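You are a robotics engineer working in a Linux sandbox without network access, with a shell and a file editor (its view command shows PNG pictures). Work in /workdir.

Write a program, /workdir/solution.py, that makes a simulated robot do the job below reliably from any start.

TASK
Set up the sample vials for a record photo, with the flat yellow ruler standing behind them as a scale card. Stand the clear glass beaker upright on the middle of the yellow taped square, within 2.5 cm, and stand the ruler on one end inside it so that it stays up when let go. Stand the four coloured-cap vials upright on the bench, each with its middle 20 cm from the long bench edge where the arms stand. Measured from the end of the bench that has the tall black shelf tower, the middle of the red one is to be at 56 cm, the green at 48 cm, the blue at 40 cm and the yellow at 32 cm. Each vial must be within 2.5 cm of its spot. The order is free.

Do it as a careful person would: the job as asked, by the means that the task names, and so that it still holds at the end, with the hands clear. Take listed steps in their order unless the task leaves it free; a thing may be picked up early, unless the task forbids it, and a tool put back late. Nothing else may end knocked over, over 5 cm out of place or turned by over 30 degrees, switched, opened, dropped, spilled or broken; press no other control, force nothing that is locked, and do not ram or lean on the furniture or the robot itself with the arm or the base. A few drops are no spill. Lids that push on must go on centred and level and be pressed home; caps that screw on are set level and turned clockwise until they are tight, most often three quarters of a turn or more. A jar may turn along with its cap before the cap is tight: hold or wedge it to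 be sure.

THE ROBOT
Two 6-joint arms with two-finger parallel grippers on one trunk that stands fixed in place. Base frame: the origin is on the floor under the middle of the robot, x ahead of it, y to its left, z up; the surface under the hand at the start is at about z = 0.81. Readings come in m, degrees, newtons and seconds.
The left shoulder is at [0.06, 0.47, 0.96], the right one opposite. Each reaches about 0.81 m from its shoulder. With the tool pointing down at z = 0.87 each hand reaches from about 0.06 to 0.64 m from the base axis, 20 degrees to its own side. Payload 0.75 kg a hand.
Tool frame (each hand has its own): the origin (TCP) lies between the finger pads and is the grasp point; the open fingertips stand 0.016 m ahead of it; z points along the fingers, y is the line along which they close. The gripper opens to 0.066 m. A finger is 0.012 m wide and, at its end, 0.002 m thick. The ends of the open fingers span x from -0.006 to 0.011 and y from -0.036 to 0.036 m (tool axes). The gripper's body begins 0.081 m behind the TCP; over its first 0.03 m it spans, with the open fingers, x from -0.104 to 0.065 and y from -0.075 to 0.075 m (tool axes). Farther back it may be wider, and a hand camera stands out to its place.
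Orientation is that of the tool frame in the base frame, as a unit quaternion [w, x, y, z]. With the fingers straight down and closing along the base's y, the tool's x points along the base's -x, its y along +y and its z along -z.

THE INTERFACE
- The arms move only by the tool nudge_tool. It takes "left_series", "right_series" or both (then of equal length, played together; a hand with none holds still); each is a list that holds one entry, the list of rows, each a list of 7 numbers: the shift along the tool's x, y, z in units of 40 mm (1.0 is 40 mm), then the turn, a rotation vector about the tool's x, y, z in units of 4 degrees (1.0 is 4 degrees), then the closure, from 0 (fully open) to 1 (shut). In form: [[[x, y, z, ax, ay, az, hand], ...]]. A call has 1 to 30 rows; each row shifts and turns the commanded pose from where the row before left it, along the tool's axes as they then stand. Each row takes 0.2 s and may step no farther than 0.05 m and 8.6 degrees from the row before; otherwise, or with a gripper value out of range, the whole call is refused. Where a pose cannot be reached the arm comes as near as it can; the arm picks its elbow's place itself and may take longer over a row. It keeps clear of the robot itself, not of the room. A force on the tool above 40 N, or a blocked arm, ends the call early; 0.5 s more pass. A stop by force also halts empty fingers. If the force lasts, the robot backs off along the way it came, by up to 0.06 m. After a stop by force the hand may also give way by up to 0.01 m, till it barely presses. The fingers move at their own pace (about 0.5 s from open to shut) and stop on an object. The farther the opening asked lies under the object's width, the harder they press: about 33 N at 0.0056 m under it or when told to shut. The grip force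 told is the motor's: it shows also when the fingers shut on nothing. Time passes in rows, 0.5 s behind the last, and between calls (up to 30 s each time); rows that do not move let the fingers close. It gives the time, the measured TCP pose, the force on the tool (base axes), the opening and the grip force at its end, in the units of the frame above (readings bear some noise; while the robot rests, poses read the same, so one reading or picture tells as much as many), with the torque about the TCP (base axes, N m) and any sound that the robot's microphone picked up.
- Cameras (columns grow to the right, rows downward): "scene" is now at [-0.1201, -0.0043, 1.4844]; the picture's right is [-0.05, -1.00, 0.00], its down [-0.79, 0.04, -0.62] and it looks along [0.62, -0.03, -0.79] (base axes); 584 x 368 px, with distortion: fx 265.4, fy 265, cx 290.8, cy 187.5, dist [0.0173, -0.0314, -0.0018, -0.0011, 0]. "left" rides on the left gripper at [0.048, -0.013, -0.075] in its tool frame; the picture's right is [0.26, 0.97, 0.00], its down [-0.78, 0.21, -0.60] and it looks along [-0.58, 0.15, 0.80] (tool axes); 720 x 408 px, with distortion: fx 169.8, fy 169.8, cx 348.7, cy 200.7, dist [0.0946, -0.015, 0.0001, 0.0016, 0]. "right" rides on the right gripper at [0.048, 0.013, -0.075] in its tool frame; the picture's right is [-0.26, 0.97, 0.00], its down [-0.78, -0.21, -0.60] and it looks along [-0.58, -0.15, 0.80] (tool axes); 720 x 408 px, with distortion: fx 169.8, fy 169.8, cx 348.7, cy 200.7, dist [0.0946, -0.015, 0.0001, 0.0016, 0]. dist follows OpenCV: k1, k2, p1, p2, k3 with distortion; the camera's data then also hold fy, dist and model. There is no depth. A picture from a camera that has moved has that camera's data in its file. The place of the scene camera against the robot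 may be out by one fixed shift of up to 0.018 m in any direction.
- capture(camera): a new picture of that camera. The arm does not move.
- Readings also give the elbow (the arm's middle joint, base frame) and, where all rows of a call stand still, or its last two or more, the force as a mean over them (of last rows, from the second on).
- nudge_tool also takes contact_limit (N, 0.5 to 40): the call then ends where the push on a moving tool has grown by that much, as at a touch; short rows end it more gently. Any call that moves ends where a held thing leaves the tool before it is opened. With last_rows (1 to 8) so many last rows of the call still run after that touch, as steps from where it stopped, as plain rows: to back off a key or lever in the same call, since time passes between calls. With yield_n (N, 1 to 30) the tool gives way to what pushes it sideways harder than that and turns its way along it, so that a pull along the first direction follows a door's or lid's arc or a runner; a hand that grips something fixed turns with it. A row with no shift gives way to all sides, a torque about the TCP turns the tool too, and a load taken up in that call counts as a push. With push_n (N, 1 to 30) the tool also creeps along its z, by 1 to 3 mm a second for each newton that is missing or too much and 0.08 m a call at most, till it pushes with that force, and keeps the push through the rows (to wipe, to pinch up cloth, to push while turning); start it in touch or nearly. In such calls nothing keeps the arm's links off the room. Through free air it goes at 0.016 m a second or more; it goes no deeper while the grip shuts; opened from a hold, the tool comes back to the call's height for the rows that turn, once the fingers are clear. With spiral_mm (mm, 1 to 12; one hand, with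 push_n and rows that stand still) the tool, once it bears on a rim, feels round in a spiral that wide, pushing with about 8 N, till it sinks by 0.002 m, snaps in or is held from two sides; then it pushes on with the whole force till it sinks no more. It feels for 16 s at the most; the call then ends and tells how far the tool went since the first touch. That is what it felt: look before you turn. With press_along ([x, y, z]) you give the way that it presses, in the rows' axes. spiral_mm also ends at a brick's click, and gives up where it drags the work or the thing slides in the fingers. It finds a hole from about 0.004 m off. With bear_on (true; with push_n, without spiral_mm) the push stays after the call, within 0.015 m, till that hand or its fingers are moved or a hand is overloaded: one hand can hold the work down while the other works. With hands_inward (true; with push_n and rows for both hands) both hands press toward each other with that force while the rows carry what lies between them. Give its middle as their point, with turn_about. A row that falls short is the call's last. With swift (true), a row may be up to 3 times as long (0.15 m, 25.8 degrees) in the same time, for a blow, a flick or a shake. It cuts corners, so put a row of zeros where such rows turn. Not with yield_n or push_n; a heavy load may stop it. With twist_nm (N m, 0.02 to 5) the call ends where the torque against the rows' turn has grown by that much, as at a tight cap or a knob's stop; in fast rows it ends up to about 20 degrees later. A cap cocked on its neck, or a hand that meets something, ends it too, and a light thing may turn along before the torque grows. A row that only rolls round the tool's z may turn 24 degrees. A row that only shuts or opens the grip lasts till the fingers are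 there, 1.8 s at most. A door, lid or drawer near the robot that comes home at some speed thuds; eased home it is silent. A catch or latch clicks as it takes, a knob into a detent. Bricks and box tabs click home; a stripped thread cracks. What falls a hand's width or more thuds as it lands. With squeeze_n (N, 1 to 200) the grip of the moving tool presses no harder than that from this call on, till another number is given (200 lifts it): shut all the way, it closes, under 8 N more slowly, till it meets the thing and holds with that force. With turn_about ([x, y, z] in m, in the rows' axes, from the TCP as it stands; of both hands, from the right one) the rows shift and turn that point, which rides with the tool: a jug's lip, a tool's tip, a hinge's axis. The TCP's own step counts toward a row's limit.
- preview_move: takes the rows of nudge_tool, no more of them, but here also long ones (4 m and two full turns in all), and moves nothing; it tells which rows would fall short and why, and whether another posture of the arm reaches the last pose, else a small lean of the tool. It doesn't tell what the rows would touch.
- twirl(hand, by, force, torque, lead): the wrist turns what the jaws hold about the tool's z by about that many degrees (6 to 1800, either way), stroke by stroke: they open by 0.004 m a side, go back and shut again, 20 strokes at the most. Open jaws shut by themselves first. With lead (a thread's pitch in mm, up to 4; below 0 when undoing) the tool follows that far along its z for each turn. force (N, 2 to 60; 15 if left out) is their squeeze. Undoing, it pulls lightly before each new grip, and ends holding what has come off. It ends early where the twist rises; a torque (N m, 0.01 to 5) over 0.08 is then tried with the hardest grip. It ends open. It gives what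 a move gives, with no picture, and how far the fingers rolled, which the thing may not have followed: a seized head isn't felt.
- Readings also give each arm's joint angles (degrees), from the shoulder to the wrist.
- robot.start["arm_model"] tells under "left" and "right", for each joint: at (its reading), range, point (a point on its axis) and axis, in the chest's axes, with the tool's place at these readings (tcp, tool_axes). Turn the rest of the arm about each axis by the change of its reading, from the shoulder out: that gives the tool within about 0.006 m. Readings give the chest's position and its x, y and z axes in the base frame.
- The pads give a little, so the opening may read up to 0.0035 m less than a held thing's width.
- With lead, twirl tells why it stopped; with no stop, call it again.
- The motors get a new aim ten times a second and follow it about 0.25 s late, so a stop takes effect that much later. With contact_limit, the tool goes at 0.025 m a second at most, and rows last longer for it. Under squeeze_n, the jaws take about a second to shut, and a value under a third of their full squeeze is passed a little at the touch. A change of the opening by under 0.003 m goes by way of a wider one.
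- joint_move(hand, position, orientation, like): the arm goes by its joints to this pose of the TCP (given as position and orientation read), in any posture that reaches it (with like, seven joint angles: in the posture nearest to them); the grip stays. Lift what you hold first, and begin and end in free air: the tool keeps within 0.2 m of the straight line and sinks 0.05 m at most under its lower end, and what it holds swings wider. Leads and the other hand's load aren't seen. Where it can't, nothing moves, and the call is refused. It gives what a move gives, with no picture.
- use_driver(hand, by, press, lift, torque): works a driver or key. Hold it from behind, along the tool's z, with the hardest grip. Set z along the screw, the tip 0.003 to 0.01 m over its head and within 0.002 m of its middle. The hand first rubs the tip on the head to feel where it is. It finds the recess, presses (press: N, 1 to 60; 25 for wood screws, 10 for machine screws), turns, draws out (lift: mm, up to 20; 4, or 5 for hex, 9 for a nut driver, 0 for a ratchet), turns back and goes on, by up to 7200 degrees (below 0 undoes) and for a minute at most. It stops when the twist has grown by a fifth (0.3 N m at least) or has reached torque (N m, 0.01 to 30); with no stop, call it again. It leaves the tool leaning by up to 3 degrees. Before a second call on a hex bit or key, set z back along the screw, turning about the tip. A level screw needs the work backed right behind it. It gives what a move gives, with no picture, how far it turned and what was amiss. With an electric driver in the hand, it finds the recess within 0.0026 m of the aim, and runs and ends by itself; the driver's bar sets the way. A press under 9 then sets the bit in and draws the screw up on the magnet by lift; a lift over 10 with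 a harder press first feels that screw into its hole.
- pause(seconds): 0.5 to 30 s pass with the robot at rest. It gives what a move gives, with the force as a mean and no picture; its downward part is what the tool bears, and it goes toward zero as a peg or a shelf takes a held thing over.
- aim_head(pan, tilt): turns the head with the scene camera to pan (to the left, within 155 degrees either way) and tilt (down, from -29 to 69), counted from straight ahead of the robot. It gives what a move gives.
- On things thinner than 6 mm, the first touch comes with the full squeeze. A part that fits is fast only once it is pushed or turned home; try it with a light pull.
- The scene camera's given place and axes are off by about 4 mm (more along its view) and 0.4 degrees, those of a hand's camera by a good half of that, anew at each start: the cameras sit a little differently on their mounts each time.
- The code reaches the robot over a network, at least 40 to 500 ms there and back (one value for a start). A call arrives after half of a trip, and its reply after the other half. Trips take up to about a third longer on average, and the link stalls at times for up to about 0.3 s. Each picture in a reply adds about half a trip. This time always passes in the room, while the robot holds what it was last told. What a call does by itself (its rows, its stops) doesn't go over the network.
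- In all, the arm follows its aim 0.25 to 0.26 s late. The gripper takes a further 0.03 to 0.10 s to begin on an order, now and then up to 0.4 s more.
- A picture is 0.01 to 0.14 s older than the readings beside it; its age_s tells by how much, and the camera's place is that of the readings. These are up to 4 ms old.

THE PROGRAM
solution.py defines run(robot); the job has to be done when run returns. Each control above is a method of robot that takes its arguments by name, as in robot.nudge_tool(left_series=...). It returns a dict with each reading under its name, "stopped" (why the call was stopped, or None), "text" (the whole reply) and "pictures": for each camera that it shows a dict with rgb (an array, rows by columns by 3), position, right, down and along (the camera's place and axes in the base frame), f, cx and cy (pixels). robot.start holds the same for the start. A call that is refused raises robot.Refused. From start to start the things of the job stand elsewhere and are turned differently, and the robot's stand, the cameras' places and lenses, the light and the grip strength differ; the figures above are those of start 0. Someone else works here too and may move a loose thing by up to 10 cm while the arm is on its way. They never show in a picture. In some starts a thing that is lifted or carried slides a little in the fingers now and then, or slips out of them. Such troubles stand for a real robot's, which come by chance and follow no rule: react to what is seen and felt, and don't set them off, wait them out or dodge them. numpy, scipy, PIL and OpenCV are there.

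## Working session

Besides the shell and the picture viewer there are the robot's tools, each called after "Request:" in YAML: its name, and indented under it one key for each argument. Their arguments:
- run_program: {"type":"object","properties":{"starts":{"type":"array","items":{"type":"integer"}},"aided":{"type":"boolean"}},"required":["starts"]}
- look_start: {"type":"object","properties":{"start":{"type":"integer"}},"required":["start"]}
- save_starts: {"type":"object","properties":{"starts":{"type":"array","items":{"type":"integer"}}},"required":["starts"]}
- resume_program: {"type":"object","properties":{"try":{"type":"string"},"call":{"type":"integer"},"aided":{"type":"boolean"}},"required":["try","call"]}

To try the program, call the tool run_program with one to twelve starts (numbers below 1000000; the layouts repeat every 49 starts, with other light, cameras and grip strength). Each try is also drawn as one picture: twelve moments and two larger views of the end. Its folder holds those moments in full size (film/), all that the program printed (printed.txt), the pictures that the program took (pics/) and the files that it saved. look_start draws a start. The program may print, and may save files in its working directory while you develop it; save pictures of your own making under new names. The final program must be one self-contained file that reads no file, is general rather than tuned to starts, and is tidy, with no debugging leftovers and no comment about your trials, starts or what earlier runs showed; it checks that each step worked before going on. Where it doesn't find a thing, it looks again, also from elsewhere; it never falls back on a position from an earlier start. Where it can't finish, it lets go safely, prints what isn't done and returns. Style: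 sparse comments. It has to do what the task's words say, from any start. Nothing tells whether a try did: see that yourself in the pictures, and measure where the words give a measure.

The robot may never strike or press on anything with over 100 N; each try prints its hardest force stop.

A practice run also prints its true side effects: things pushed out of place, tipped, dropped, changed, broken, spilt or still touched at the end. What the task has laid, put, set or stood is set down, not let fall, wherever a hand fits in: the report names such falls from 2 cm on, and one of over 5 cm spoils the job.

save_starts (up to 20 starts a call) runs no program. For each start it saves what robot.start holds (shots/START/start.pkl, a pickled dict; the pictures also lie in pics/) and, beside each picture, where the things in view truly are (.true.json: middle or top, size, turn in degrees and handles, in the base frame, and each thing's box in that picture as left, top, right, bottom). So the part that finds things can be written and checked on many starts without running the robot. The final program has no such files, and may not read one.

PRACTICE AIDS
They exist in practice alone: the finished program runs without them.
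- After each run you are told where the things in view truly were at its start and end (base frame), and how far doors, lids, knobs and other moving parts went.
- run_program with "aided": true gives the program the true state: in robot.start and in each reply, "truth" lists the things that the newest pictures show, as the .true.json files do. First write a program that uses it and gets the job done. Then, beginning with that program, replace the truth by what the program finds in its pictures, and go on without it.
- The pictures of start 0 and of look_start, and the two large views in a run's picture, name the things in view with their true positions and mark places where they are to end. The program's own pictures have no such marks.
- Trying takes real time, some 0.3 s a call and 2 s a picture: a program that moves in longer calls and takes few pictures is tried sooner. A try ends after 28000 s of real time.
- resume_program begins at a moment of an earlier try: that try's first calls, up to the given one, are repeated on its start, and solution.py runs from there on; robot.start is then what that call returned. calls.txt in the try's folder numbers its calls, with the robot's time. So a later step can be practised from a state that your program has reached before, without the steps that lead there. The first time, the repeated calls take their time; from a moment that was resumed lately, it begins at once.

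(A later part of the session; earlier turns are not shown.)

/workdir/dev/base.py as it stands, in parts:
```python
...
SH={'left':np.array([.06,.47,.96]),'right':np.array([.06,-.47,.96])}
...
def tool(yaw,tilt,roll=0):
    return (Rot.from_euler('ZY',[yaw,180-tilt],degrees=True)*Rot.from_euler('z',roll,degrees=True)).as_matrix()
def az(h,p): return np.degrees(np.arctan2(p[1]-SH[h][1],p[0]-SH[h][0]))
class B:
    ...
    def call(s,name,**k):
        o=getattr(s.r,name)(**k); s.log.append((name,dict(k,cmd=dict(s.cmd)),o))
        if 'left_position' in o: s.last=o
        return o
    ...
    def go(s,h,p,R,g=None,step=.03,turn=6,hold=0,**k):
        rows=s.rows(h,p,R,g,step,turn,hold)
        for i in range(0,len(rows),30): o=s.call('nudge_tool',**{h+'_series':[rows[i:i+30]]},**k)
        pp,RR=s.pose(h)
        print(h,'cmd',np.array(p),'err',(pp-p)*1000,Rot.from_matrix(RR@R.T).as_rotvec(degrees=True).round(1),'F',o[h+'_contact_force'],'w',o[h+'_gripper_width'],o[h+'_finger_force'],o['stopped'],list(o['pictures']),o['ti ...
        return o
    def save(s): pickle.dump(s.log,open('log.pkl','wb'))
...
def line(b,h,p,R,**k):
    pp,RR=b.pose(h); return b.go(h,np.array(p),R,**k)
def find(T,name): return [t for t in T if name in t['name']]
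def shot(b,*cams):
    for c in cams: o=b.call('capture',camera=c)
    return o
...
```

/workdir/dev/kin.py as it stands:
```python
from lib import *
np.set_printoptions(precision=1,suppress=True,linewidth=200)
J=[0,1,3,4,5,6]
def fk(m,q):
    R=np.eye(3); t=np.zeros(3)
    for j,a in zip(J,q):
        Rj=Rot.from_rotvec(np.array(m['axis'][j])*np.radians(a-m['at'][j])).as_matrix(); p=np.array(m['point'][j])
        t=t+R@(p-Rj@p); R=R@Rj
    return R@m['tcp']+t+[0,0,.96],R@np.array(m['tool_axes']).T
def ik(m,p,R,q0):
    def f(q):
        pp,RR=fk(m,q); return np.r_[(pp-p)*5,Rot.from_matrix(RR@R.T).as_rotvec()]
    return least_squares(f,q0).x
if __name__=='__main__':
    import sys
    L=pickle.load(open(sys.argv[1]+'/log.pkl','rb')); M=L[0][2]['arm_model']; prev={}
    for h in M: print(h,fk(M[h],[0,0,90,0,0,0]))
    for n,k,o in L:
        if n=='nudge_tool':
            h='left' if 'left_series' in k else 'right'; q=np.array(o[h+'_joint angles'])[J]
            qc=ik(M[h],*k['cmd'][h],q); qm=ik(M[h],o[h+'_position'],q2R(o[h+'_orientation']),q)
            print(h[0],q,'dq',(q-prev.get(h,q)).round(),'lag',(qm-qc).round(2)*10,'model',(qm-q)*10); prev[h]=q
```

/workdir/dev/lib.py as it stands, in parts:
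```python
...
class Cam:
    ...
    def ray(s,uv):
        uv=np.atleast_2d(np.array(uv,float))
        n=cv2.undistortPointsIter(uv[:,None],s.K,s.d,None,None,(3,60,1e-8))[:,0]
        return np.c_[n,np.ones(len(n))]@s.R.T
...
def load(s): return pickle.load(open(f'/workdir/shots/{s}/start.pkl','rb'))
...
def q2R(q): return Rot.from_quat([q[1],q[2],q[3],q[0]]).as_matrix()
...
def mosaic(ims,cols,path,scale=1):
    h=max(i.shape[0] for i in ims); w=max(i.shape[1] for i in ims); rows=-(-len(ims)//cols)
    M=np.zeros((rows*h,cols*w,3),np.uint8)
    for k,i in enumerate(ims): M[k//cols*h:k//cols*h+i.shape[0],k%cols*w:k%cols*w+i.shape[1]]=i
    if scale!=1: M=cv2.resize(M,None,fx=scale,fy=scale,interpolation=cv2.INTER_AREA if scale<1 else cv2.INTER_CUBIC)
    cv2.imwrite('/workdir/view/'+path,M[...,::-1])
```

```bash
cd /workdir; d=$(ls -d runs/* | tail -1); sed 's/  */ /g' $d/printed.txt | head -62 | cut -c1-170 | awk '{print}' | sed -E 's/ q \[[^]]*\]//'
```

```text
left cmd [0.25 0.5 1.12] err [ 3.9 -0.2 -2. ] [-0.7 0.3 -0.2] F [11.2, 1.5, 7.4] w 0.0661 0.0 None [] 3.0
time_s: 4.7
left_position: [0.2531, 0.501, 1.1182]
left_orientation: [-0.002, -0.001, 1.0, -0.008]
left_contact_force: [10.4, -0.1, 7.7]
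left_ft_torque: [0.1, -0.11, 0.07]
left_gripper_width: 0.0661
l
jm lag [0.17 0.37 0.02 0.06 0.66 0.4 ] e [-2.4 0.4 -5. ] [-4.7, -4.1, 2.1] 4.7 
hold lag [ 0.19 0.42 -0.01 -0.07 0.68 0.45] e [-2.2 0.3 -5.3] [-4.9, -3.4, 1.9] 5.5 
down lag [ 0.18 0.51 -0.64 -0.02 0.95 0.38] e [-1.3 1.1 -2.3] [1.3, 1.9, 5.3] 6.6 
pause lag [ 0.14 0.48 -0.31 -0.01 0.68 0.38] e [-1.3 0.6 -3.8] [-1.8, -0.5, 5.4] 9.3 
pause lag [ 0.1 0.57 -0.29 0.06 0.67 0.32] e [-1.2 0.5 -4.8] [-2.0, -0.5, 4.2] 12.0 
pause lag [ 0.09 0.67 -0.37 -0.01 0.79 0.34] e [-1. 0.3 -5.5] [-1.6, -0.8, 3.8] 14.7 
pause lag [ 0.09 0.71 -0.27 -0.01 0.66 0.33] e [-0.9 0.3 -6.3] [-1.2, -2.0, 2.8] 17.3 
hold lag [ 0.09 0.71 -0.24 -0.01 0.62 0.33] e [-0.9 0.3 -6.5] [-1.5, -1.0, 2.2] 18.2 
hold lag [ 0.06 0.79 -0.37 0.06 0.77 0.28] e [-0.8 0.3 -6.7] [-2.5, -1.4, 2.0] 19.1 
hold lag [ 0.05 0.78 -0.33 0.06 0.74 0.27] e [-0.8 0.2 -6.8] [-2.8, -2.1, 2.8] 20.0 
up lag [ 0.06 0.86 0.98 -0.06 -0.22 0.36] e [ -1. -0.3 -15. ] [-11.0, -10.1, -7.3] 21.1 
pause lag [ 0.04 0.91 0.72 -0.04 -0.02 0.34] e [ -0.7 -0.3 -14.1] [-10.3, -8.9, -5.5] 23.8 
pause lag [ 0.03 0.97 0.54 -0.04 0.1 0.33] e [ -0.5 -0.2 -13.6] [-6.6, -6.8, -4.2] 26.4 
pause lag [ 0.01 0.98 0.46 -0.03 0.17 0.3 ] e [ -0.3 -0.3 -13.3] [-5.6, -5.1, -2.9] 29.1 
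down lag [ 0.05 0.84 -0.53 -0.15 1.1 0.39] e [-0.6 -0.5 -6.6] [4.5, 4.8, 5.3] 30.2 
close lag [ 0.02 0.85 0.06 -0.14 0.39 0.21] e [-0.4 -0.6 -9.5] [6.5, 4.4, 4.8] 31.7 
shut lag [ 0.04 0.86 0.07 -0.28 0.39 0.28] e [-0.3 -0.8 -9.8] [6.5, 6.0, 4.9] 33.2 
open lag [ 0.03 0.85 0.13 -0.19 0.32 0.39] e [ -0.4 -0.7 -10. ] [3.4, 4.6, 3.3] 35.3 
j0 1 lag [-0.02 0.81 0.21 -0.24 0.08 0.3 ] e [ 0.4 -0.9 -9.7] [5.9, 4.4, 4.8] 36.2 
j0 2 lag [-0.12 0.8 0.25 -0.08 0.02 0.24] e [ 0.8 -1.2 -9.8] [-0.6, -1.5, 1.1] 37.1 
j0 2.5 lag [-0.18 0.83 0.19 -0.05 0.12 0.29] e [ 1.1 -1.6 -9.8] [1.6, 0.4, 2.6] 38.0 
j0 3 lag [-0.09 0.83 0.36 -0.14 -0.19 0.28] e [ 0.9 -0.9 -10.4] [1.8, 1.9, 2.3] 38.9 
j0 2 lag [-0.01 0.86 0.31 0.45 -0.13 -0.37] e [ -0.8 0.8 -10.5] [-2.0, -0.5, 1.6] 39.7 
j0 1 lag [ 0.11 0.85 0.32 0. 0.01 -0.14] e [ -1.1 0.4 -10.7] [-4.1, -4.1, -1.5] 40.6 
j0 0.5 lag [ 0.05 0.88 0.28 0.33 0.05 -0.23] e [ -1.4 0.7 -10.8] [-4.0, -2.2, -1.9] 41.5 
j0 0 lag [ 0.24 0.93 0.17 -0. 0.15 -0.11] e [ -1.9 1.5 -10.8] [6.7, 6.9, 5.4] 42.4 
j0 -0.5 lag [-0.01 0.89 0.3 0.39 0. -0.41] e [ -1. 0.5 -11. ] [-7.7, -6.7, -3.7] 43.3 
j0 -1 lag [ 0.2 0.96 0.2 0.06 0.18 -0.16] e [ -1.8 1.3 -11.3] [-0.8, 0.6, 2.2] 44.2 
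j0 -1.5 lag [ 0.25 0.88 0.36 0.01 0.02 -0.11] e [ -2.2 1.4 -11.3] [0.5, 0.8, 2.7] 45.1 
j0 0 lag [-0.23 0.88 0.35 0.06 0.16 -0.12] e [ 0.7 -2.3 -11.5] [-1.4, -2.4, -0.1] 45.9 
j1 1 lag [-0.05 -0.09 0.67 -0.27 -0.23 0.34] e [-0.5 -2.1 -3.3] [3.0, 1.7, 6.5] 46.8 
j1 2 lag [-0.06 0.33 0.7 0.03 0.02 -0.14] e [-1.5 -2.1 -8.1] [-15.1, -13.8, -4.9] 47.7 
j1 2.5 lag [-0.04 0.06 0.7 -0.06 -0.07 -0.09] e [-1.4 -2.1 -5.3] [-2.2, -2.7, 4.0] 48.6 
j1 3 lag [-0.04 0.27 0.53 0.13 -0.06 0.04] e [-1.3 -1.2 -6.2] [-7.3, -6.3, 1.2] 49.5 
j1 2 lag [-0.06 1.3 0.45 0.1 0.16 -0.08] e [ -1. -1.4 -16.3] [0.2, 0.3, 0.1] 50.4 
j1 1 lag [-0.05 2.22 0.11 0.04 0.46 -0.05] e [ -0.3 -0.8 -23.8] [-5.8, -5.5, -6.7] 51.3 
j1 0.5 lag [-0.06 2.73 0.02 0.04 0.17 -0.1 ] e [ 1. 0.2 -27.8] [6.6, 6.3, -3.1] 52.1 
j1 0 lag [-0.07 3.07 0.06 0.09 0.4 -0.13] e [ 0.6 -0.1 -31.8] [3.2, 1.9, -8.1] 53.0 
j1 -0.5 lag [-0.03 3. -0.16 -0.17 0.64 -0.03] e [ 1. -0.1 -30. ] [9.8, 7.7, -3.3] 53.9 
j1 -1 lag [-0.05 2.97 -0.09 0.01 0.53 -0.05] e [ 1.1 0.4 -30. ] [8.1, 7.6, -4.4] 54.8 
j1 -1.5 lag [-0.05 2.63 0.26 -0.02 0.01 -0.02] e [ 1.4 0.5 -28.1] [18.1, 15.3, 3.4] 55.7 
j1 0 lag [-0.03 1.16 0.35 -0.15 -0.07 0.04] e [ 0.4 -0.7 -13.9] [2.4, 1.2, -0.8] 56.6 
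j2 1 lag [ 0.03 1.17 -0.1 -0.04 0.09 0.16] e [ 0.5 0.7 -11.1] [7.0, 5.7, 2.8] 57.5 
j2 2 lag [ 0.03 1.13 -0.09 -0.05 0. 0.09] e [ 0.6 0.7 -10.5] [6.5, 4.6, 4.3] 58.4 
j2 2.5 lag [ 0.05 1.13 0.01 -0.09 0.04 0.22] e [ 0.1 0.4 -11.3] [6.6, 6.5, 4.6] 59.3 
j2 3 lag [ 0.02 1.14 -0.06 -0.02 -0.03 0.05] e [ 0.5 0.6 -10.7] [3.8, 4.0, 1.4] 60.2 
j2 2 lag [ 0.05 1.13 0.43 -0.04 0.23 0.2 ] e [ -1.6 -1. -14.4] [-12.0, -8.5, -5.7] 61.0 
j2 1 lag [ 0.06 1.14 0.49 -0.15 0.29 0.27] e [ -1.6 -1.3 -15.2] [-3.9, -4.5, -0.8] 62.0 
j2 0.5 lag [ 0.08 1.13 0.49 -0.4 0.26 0.34] e [ -1.1 -1.5 -15. ] [-4.3, -4.4, -2.6] 62.9 
j2 0 lag [0. 1.13 0.42 0.14 0.4 0.17] e [ -1.7 -1. -14.9] [-10.3, -8.7, -5.9] 63.8 
j2 -0.5 lag [ 0.01 1.11 0.49 -0.09 0.31 0.22] e [ -1.2 -1.4 -15.1] [-10.4, -9.4, -6.2] 64.7 
j2 -1 lag [ 0.05 1.18 0.77 -0.38 0.18 0.32] e [ -1.2 -1.9 -17.5] [-7.3, -7.8, -2.9] 65.6 
j2 -1.5 lag [ 0.02 1.12 0.53 -0.22 0.03 0.26] e [ -0.4 -0.9 -15. ] [-4.3, -3.8, -0.7] 66.5 
j2 0 lag [ 0.02 1.12 0.75 -0.01 -0.5 0.31] e [ -0.4 -0.1 -15.5] [4.4, 3.3, 1.8] 67.7 
```

```bash
cd /workdir/dev; python3 - <<'E'
from lib import *
L=pickle.load(open('../runs/004_start2/log.pkl','rb'))
C=[o['pictures'][k['camera']] for n,k,o in L if n=='capture']
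g=lambda i:(255*(i/255.)**.55).astype(np.uint8)
def grid(im,x0,y0,x1,y1,s):
    im=cv2.resize(g(im[y0:y1,x0:x1]),None,fx=s,fy=s,interpolation=cv2.INTER_CUBIC)
    for x in range(x0,x1,50): cv2.line(im,(int((x-x0+.5)*s),0),(int((x-x0+.5)*s),12),(255,0,0)); cv2.putText(im,str(x),((x-x0)*s+3,22),0,.45,(255,0,0))
    for y in range(y0,y1,50): cv2.line(im,(0,int((y-y0+.5)*s)),(12,int((y-y0+.5)*s)),(255,0,0)); cv2.putText(im,str(y),(14,(y-y0)*s+8),0,.45,(255,0,0))
    return im
mosaic([grid(L[0][2]['pictures']['right']['rgb'],0,100,720,408,2),grid(C[5]['rgb'],0,100,720,408,2)],1,'m.png')
E
```

```text
(no output)
```

View /workdir/view/m.png

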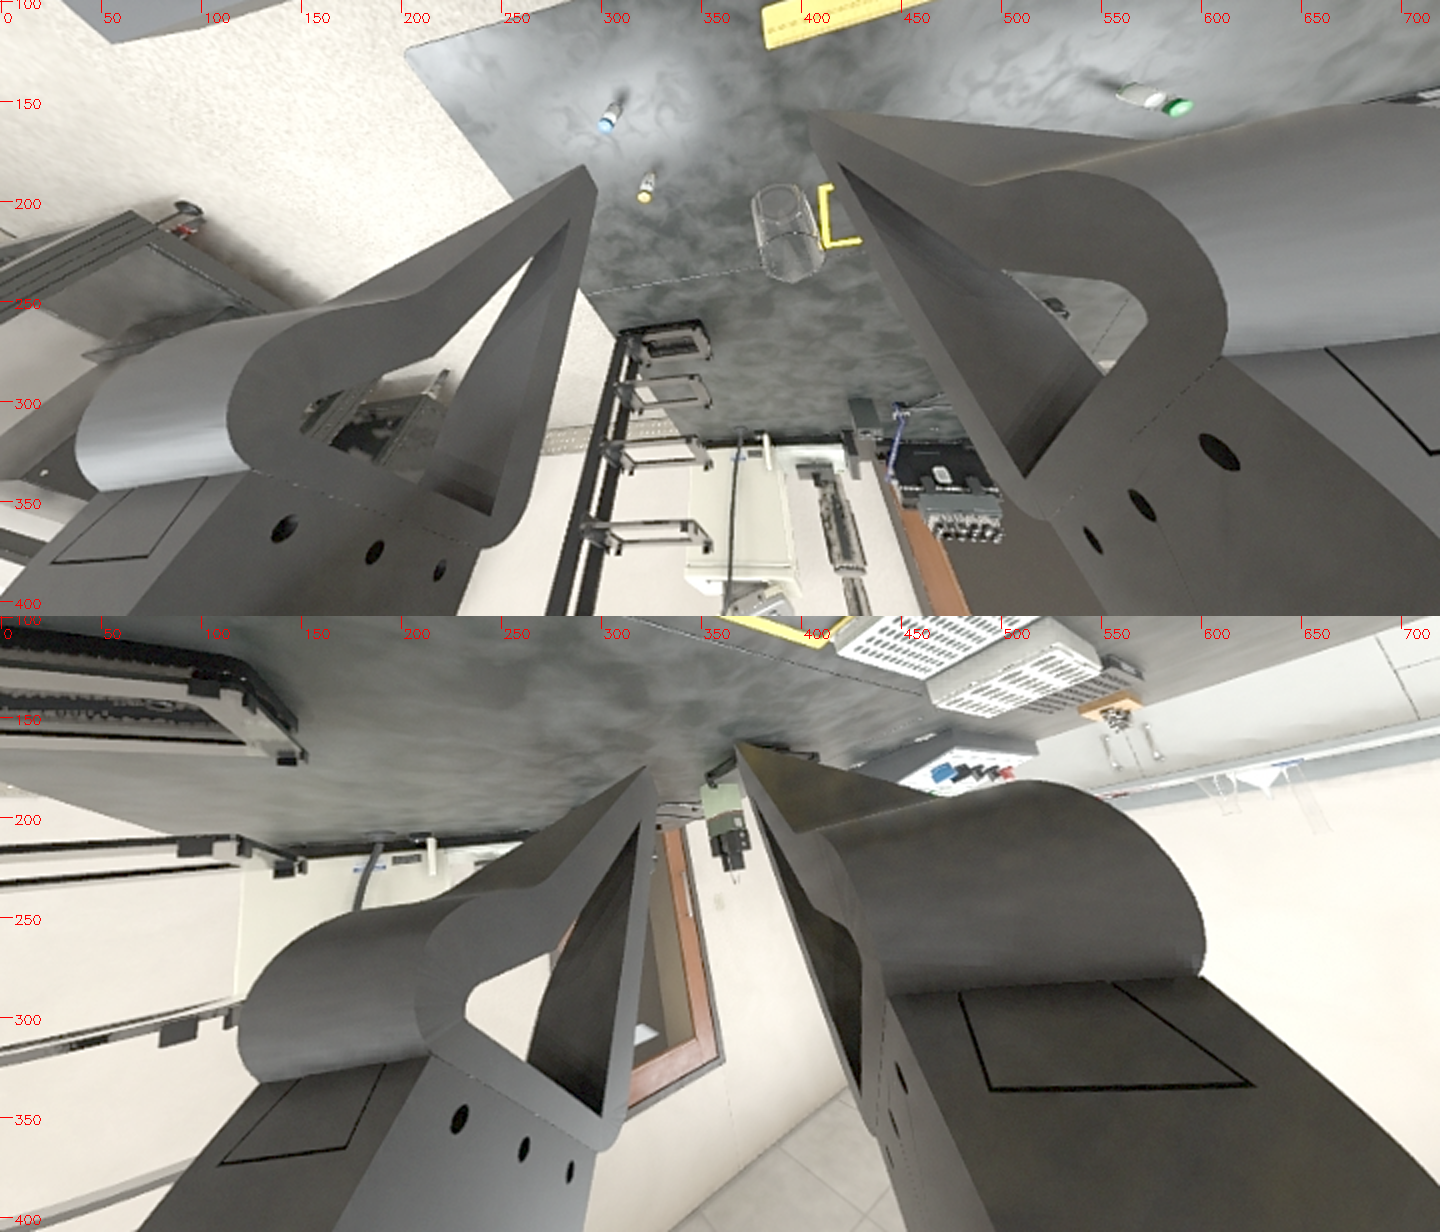

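```bash
cd /workdir/dev; python3 - <<'E'
from lib import *
np.set_printoptions(precision=1,suppress=True)
L=pickle.load(open('../runs/004_start2/log.pkl','rb')); s=L[0][2]; p=dict(s['pictures']['right']); R=q2R(s['right_orientation'])
for k in ('right','down','along'): p[k]=R.T@p[k]
p['position']=R.T@(p['position']-s['right_position']); c=Cam(p); print(c.p*1000)
def tri(obs):
    A=[];b=[]
    for (u,v),sg,w in obs:
        r=c.ray([u/2,100+(v%616)/2])[0]; r/=np.linalg.norm(r); M=np.eye(3)-np.outer(r,r); S=np.diag([1,sg,1.])
        A.append(M@S); b.append(M@(c.p-[0,sg*w/2,0]))
    x,res,_,_=np.linalg.lstsq(np.vstack(A),np.concatenate(b),rcond=None); return x*1000,np.sqrt(res)*1000
O,H=.066,.0263
for n,o in dict(tip_px=[((584,165),-1,O),((808,110),1,O),((646,764),-1,H),((735,740),1,H)],
 tip_mx=[((598,190),-1,O),((811,140),1,O),((657,790),-1,H)],
 hole_apex=[((570,220),-1,O),((838,163),1,O),((640,820),-1,H)],
 knee=[((412,293),-1,O),((975,186),1,O),((540,885),-1,H),((795,832),1,H)],
 hole_knee=[((433,357),-1,O),((1005,270),1,O),((555,950),-1,H)],
 hole_back=[((491,516),-1,O),((1025,478),1,O),((602,1116),-1,H)],
 back=[((485,548),-1,O),((1045,521),1,O),((598,1150),-1,H)],
 base_in=[((250,469),-1,O),((1224,356),1,O),((430,1056),-1,H),((888,996),1,H)],
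 base_out=[((100,491),-1,O),((260,1082),-1,H),((1200,976),1,H)],
 knee_out=[((1140,145),1,O),((935,796),1,H)],
 bump=[((227,415),-1,O),((1228,315),1,O),((415,1005),-1,H)],
 bump2=[((290,335),-1,O),((1130,182),1,O),((455,915),-1,H)],
 ).items(): print(n,*tri(o))
E
```

```text
[ 47.1  13.5 -75.2]
tip_px [ 4.8  0.3 14.9] [1.]
tip_mx [-5.3  0.5 15.7] [0.7]
hole_apex [-1.8  2.1 -3.6] [0.4]
knee [ 16.3   5.5 -40.6] [0.5]
hole_knee [  5.2   8.1 -44.1] [0.9]
hole_back [-20.6   7.2 -57.4] [0.2]
back [-21.7   7.1 -60.9] [0.6]
base_in [ 15.9   7.8 -60.9] [0.2]
base_out [ 16.1  26.4 -60.9] [0.4]
knee_out [ 15.1  23.4 -37.3] [0.3]
bump [ 22.2   5.1 -60. ] [2.]
bump2 [ 21.7   9.9 -49.3] [0.9]
```

```bash
cd /workdir/dev; cat > fit1.py <<'E'
from kin import *
L=pickle.load(open('../runs/003_start4/log.pkl','rb')); M=L[0][2]['arm_model']
for h in ('right','left'):
  D=[d for d in pickle.load(open('../runs/003_start4/pnp.pkl','rb')) if d['h']==h]
  def f(x):
    r=[]
    for d in D:
        q=np.array(d['q'])[J]; p0,R0=fk(M[h],q); p1,R1=fk(M[h],q+x[:6])
        R1=R1@Rot.from_rotvec(x[9:12],degrees=True).as_matrix()
        r+=list(Rot.from_matrix(d['R']@R0@R1.T).as_rotvec(degrees=True)/.5)+list(((d['pt']-d['p'])-(p1-p0+R0@x[6:9]/1000))*1000/2)
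    return np.r_[r,x[:6]/4,x[6:9]/2,x[9:]/.2]
  o=least_squares(f,np.zeros(12),loss='soft_l1'); print(h,o.x); print(o.fun[:-12].reshape(-1,6)*[.5,.5,.5,2,2,2])
E
python3 fit1.py
```

```text
right [ 2.2  0.   0.5 -5.6 -1.3  2.8 -0.5  1.5  1.4  0.1  0.   0. ]
[[ 0.5  0.4  0.5  1.2 -2.  -0.6]
 [-0.8 -0.7 -0.1 -2.2  1.6 -0.9]
 [ 0.2 -0.4  0.  -0.9 -2.8  0. ]
 [-0.5 -0.5 -0.2 -1.5  1.  -0.2]
 [-0.9  0.5 -0.3  1.9  3.2 -0.3]
 [ 0.1  0.5 -0.   1.8  0.7  0.1]
 [ 0.1 -0.2  0.1 -0.3  0.3 -0.6]
 [-0.2 -0.4 -0.1 -1.8  0.2  0.1]
 [ 0.1 -0.1  0.3 -0.1  0.1 -0.6]
 [ 0.2 -0.9 -0.  -2.9  0.1  0.1]
 [ 0.4  0.1 -0.   0.3  0.2  0.1]
 [ 0.5  0.7 -0.   2.  -1.8  1.4]
 [-0.9  0.  -0.2  1.   0.4  0.3]
 [ 1.2  2.   0.1  4.7 -3.4  3.5]
 [-0.3 -0.4  0.1 -1.9  0.1 -1.3]]
left [ 0.9  0.9 -0.4 -1.9 -0.2  4.7  0.5  1.1  0.7  0.1 -0.1 -0. ]
[[  0.3   0.3   0.6  -1.1  -3.2  -1.7]
 [  2.4  -0.8   0.8  -3.7 -10.3   0.5]
 [ -0.1  -0.5   0.1  -0.6   0.8   2.2]
 [ -0.2   0.4  -0.5   0.7   1.2   2.8]
 [  0.5   0.6   0.3   1.9  -1.4   0.3]
 [  0.2   0.8   0.4  -1.6  -1.3   1.2]
 [ -2.2  -0.8  -1.4   4.8   7.6 -13.3]
 [  1.6  -1.3   0.4  -5.4  -4.8   1.1]
 [ -1.    0.7  -0.7   3.8   3.5  -5.2]
 [ -0.1  -1.3   0.   -3.8   0.3   3.8]
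 [ -2.5   1.6  -1.6   8.2   5.2  -7.2]
 [ -1.2   1.5  -0.6   4.5   3.5   0.3]
 [ -1.4  -1.3  -0.1  -0.7   3.4  -3.7]
 [  0.3   0.7   0.1   1.7  -1.6  -0. ]
 [  1.9  -1.3   0.5  -6.7  -8.4   0.3]]
```

```bash
cd /workdir/dev; python3 - <<'E'
from lib import *
rows=[]
for s in range(20):
    st=load(s); row=[]
    for cam,names in (('scene',['vial','beaker']),('right',['vial','beaker'])):
        im=cv2.copyMakeBorder(st['pictures'][cam]['rgb'],40,40,40,40,0)
        T=json.load(open(f'../shots/{s}/pics/000_{cam}.true.json'))['things']
        for n in names:
            ts=[t for t in T if n in t['name'] and 'rack' not in t['name'] and 'box' in t]; ts.sort(key=lambda t:t['centre'][1])
            k=1 if n=='beaker' else 4 if cam=='scene' else 2
            for i in range(k):
                if i<len(ts):
                    b=ts[i]['box']; u,v=(b[0]+b[2])//2+40,(b[1]+b[3])//2+40; r=12 if n=='vial' else 30
                    row.append(cv2.resize(im[v-r:v+r,u-r:u+r],(96,96),interpolation=cv2.INTER_NEAREST if n=='vial' else cv2.INTER_CUBIC))
                else: row.append(np.zeros((96,96,3),np.uint8))
    rows.append(np.hstack(row))
mosaic(rows,2,'m.png')
E
```

```text
(no output)
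```

View /workdir/view/m.png

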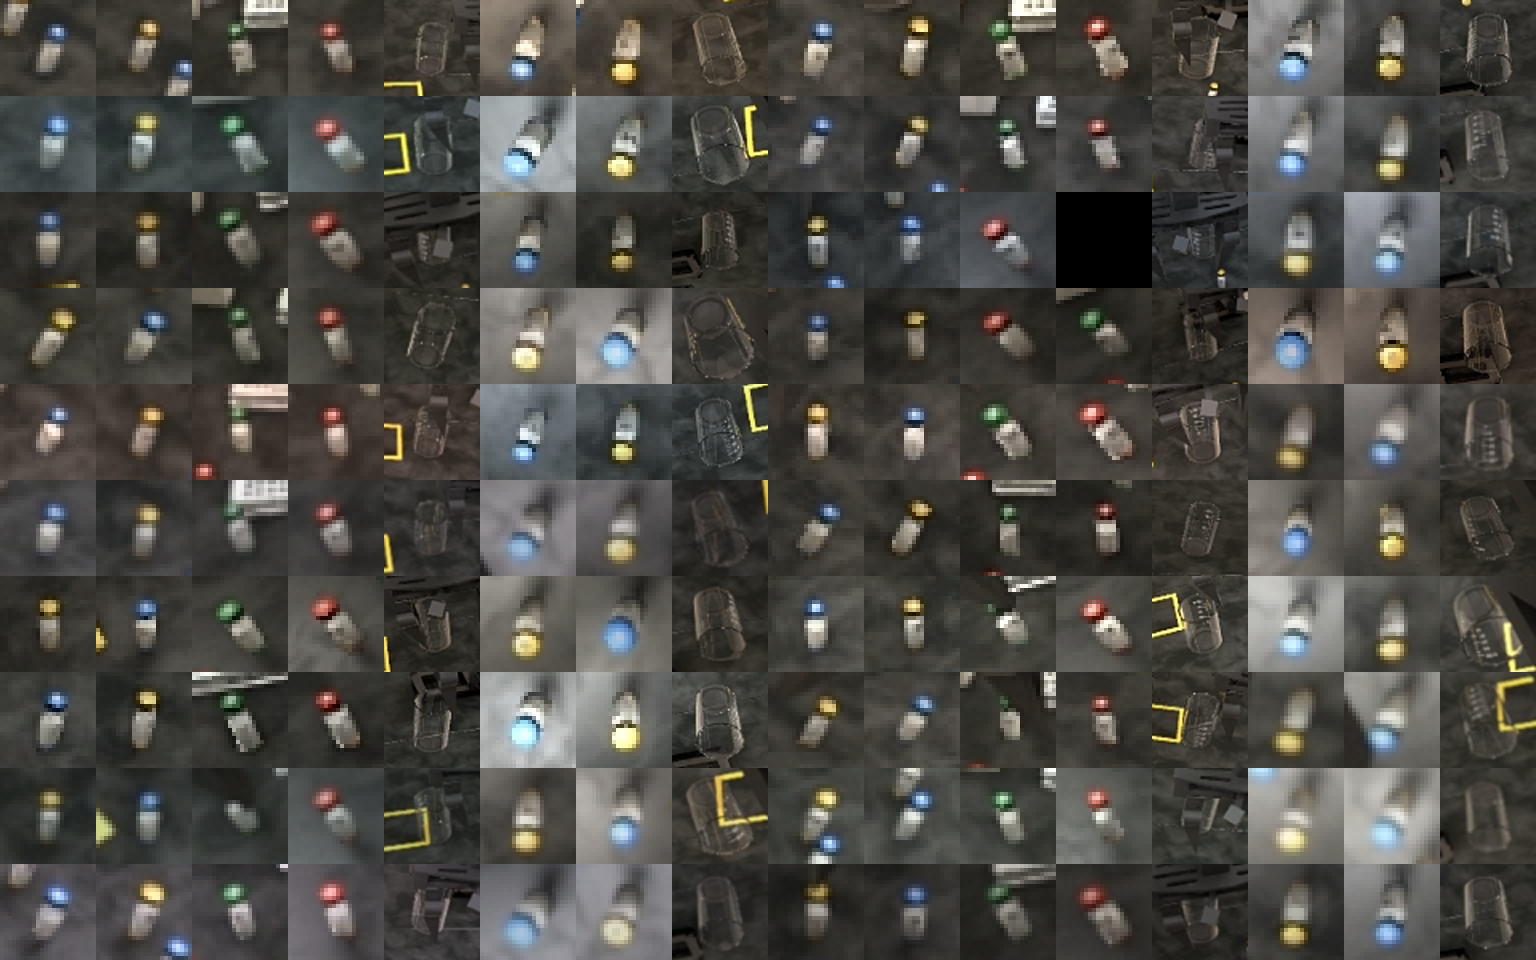

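```bash
cd /workdir; cat > dev/e4.py <<'E'
import builtins
def run(robot):
    global print
    b=B(robot); print=lambda *a,**k:None
    def truth():
        return T
    try:
        b.call('aim_head',pan=-3,tilt=50)
        park={'left':([.28,.44,1.08],tool(-45,30)),'right':([.28,-.44,1.08],tool(45,30))}
        for h in park: b.go(h,*park[h])
        T=shot(b,'left','right','scene')['truth']
        b.go('right',[.36,-.28,1.05],tool(20,0)); shot(b,'right')
        def tilt(h,c): 
            r=np.linalg.norm((c-SH[h])[:2]); return np.degrees(np.arcsin(np.clip((r-.53)/.2,.26,.8)))
        def visit(h,c,zs,t=None,side=0):
            R=tool(az(h,c),t or tilt(h,c))
            for z in zs: b.go(h,np.r_[c[:2],z]+side*R[:,1],R,g=.4); o=shot(b,h)
            b.go(h,np.r_[c[:2],1.03],R)
        c=np.array(find(T,'beaker')[0]['centre']); visit('right',c,[1.02,.975],max(30,tilt('right',c)),-.033)
        for h in ('right','left'):
            for t in find(T,'sample vial'):
                c=np.array(t['centre']); sq=find(T,'square')[0]['top']
                if (c[1]<sq[1])==(h=='right'): visit(h,c,[.97,.905])
            b.go(h,*park[h])
        shot(b,'scene')
    finally: b.save()
E
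cat dev/base.py dev/e4.py > solution.py
```

```text
(no output)
```

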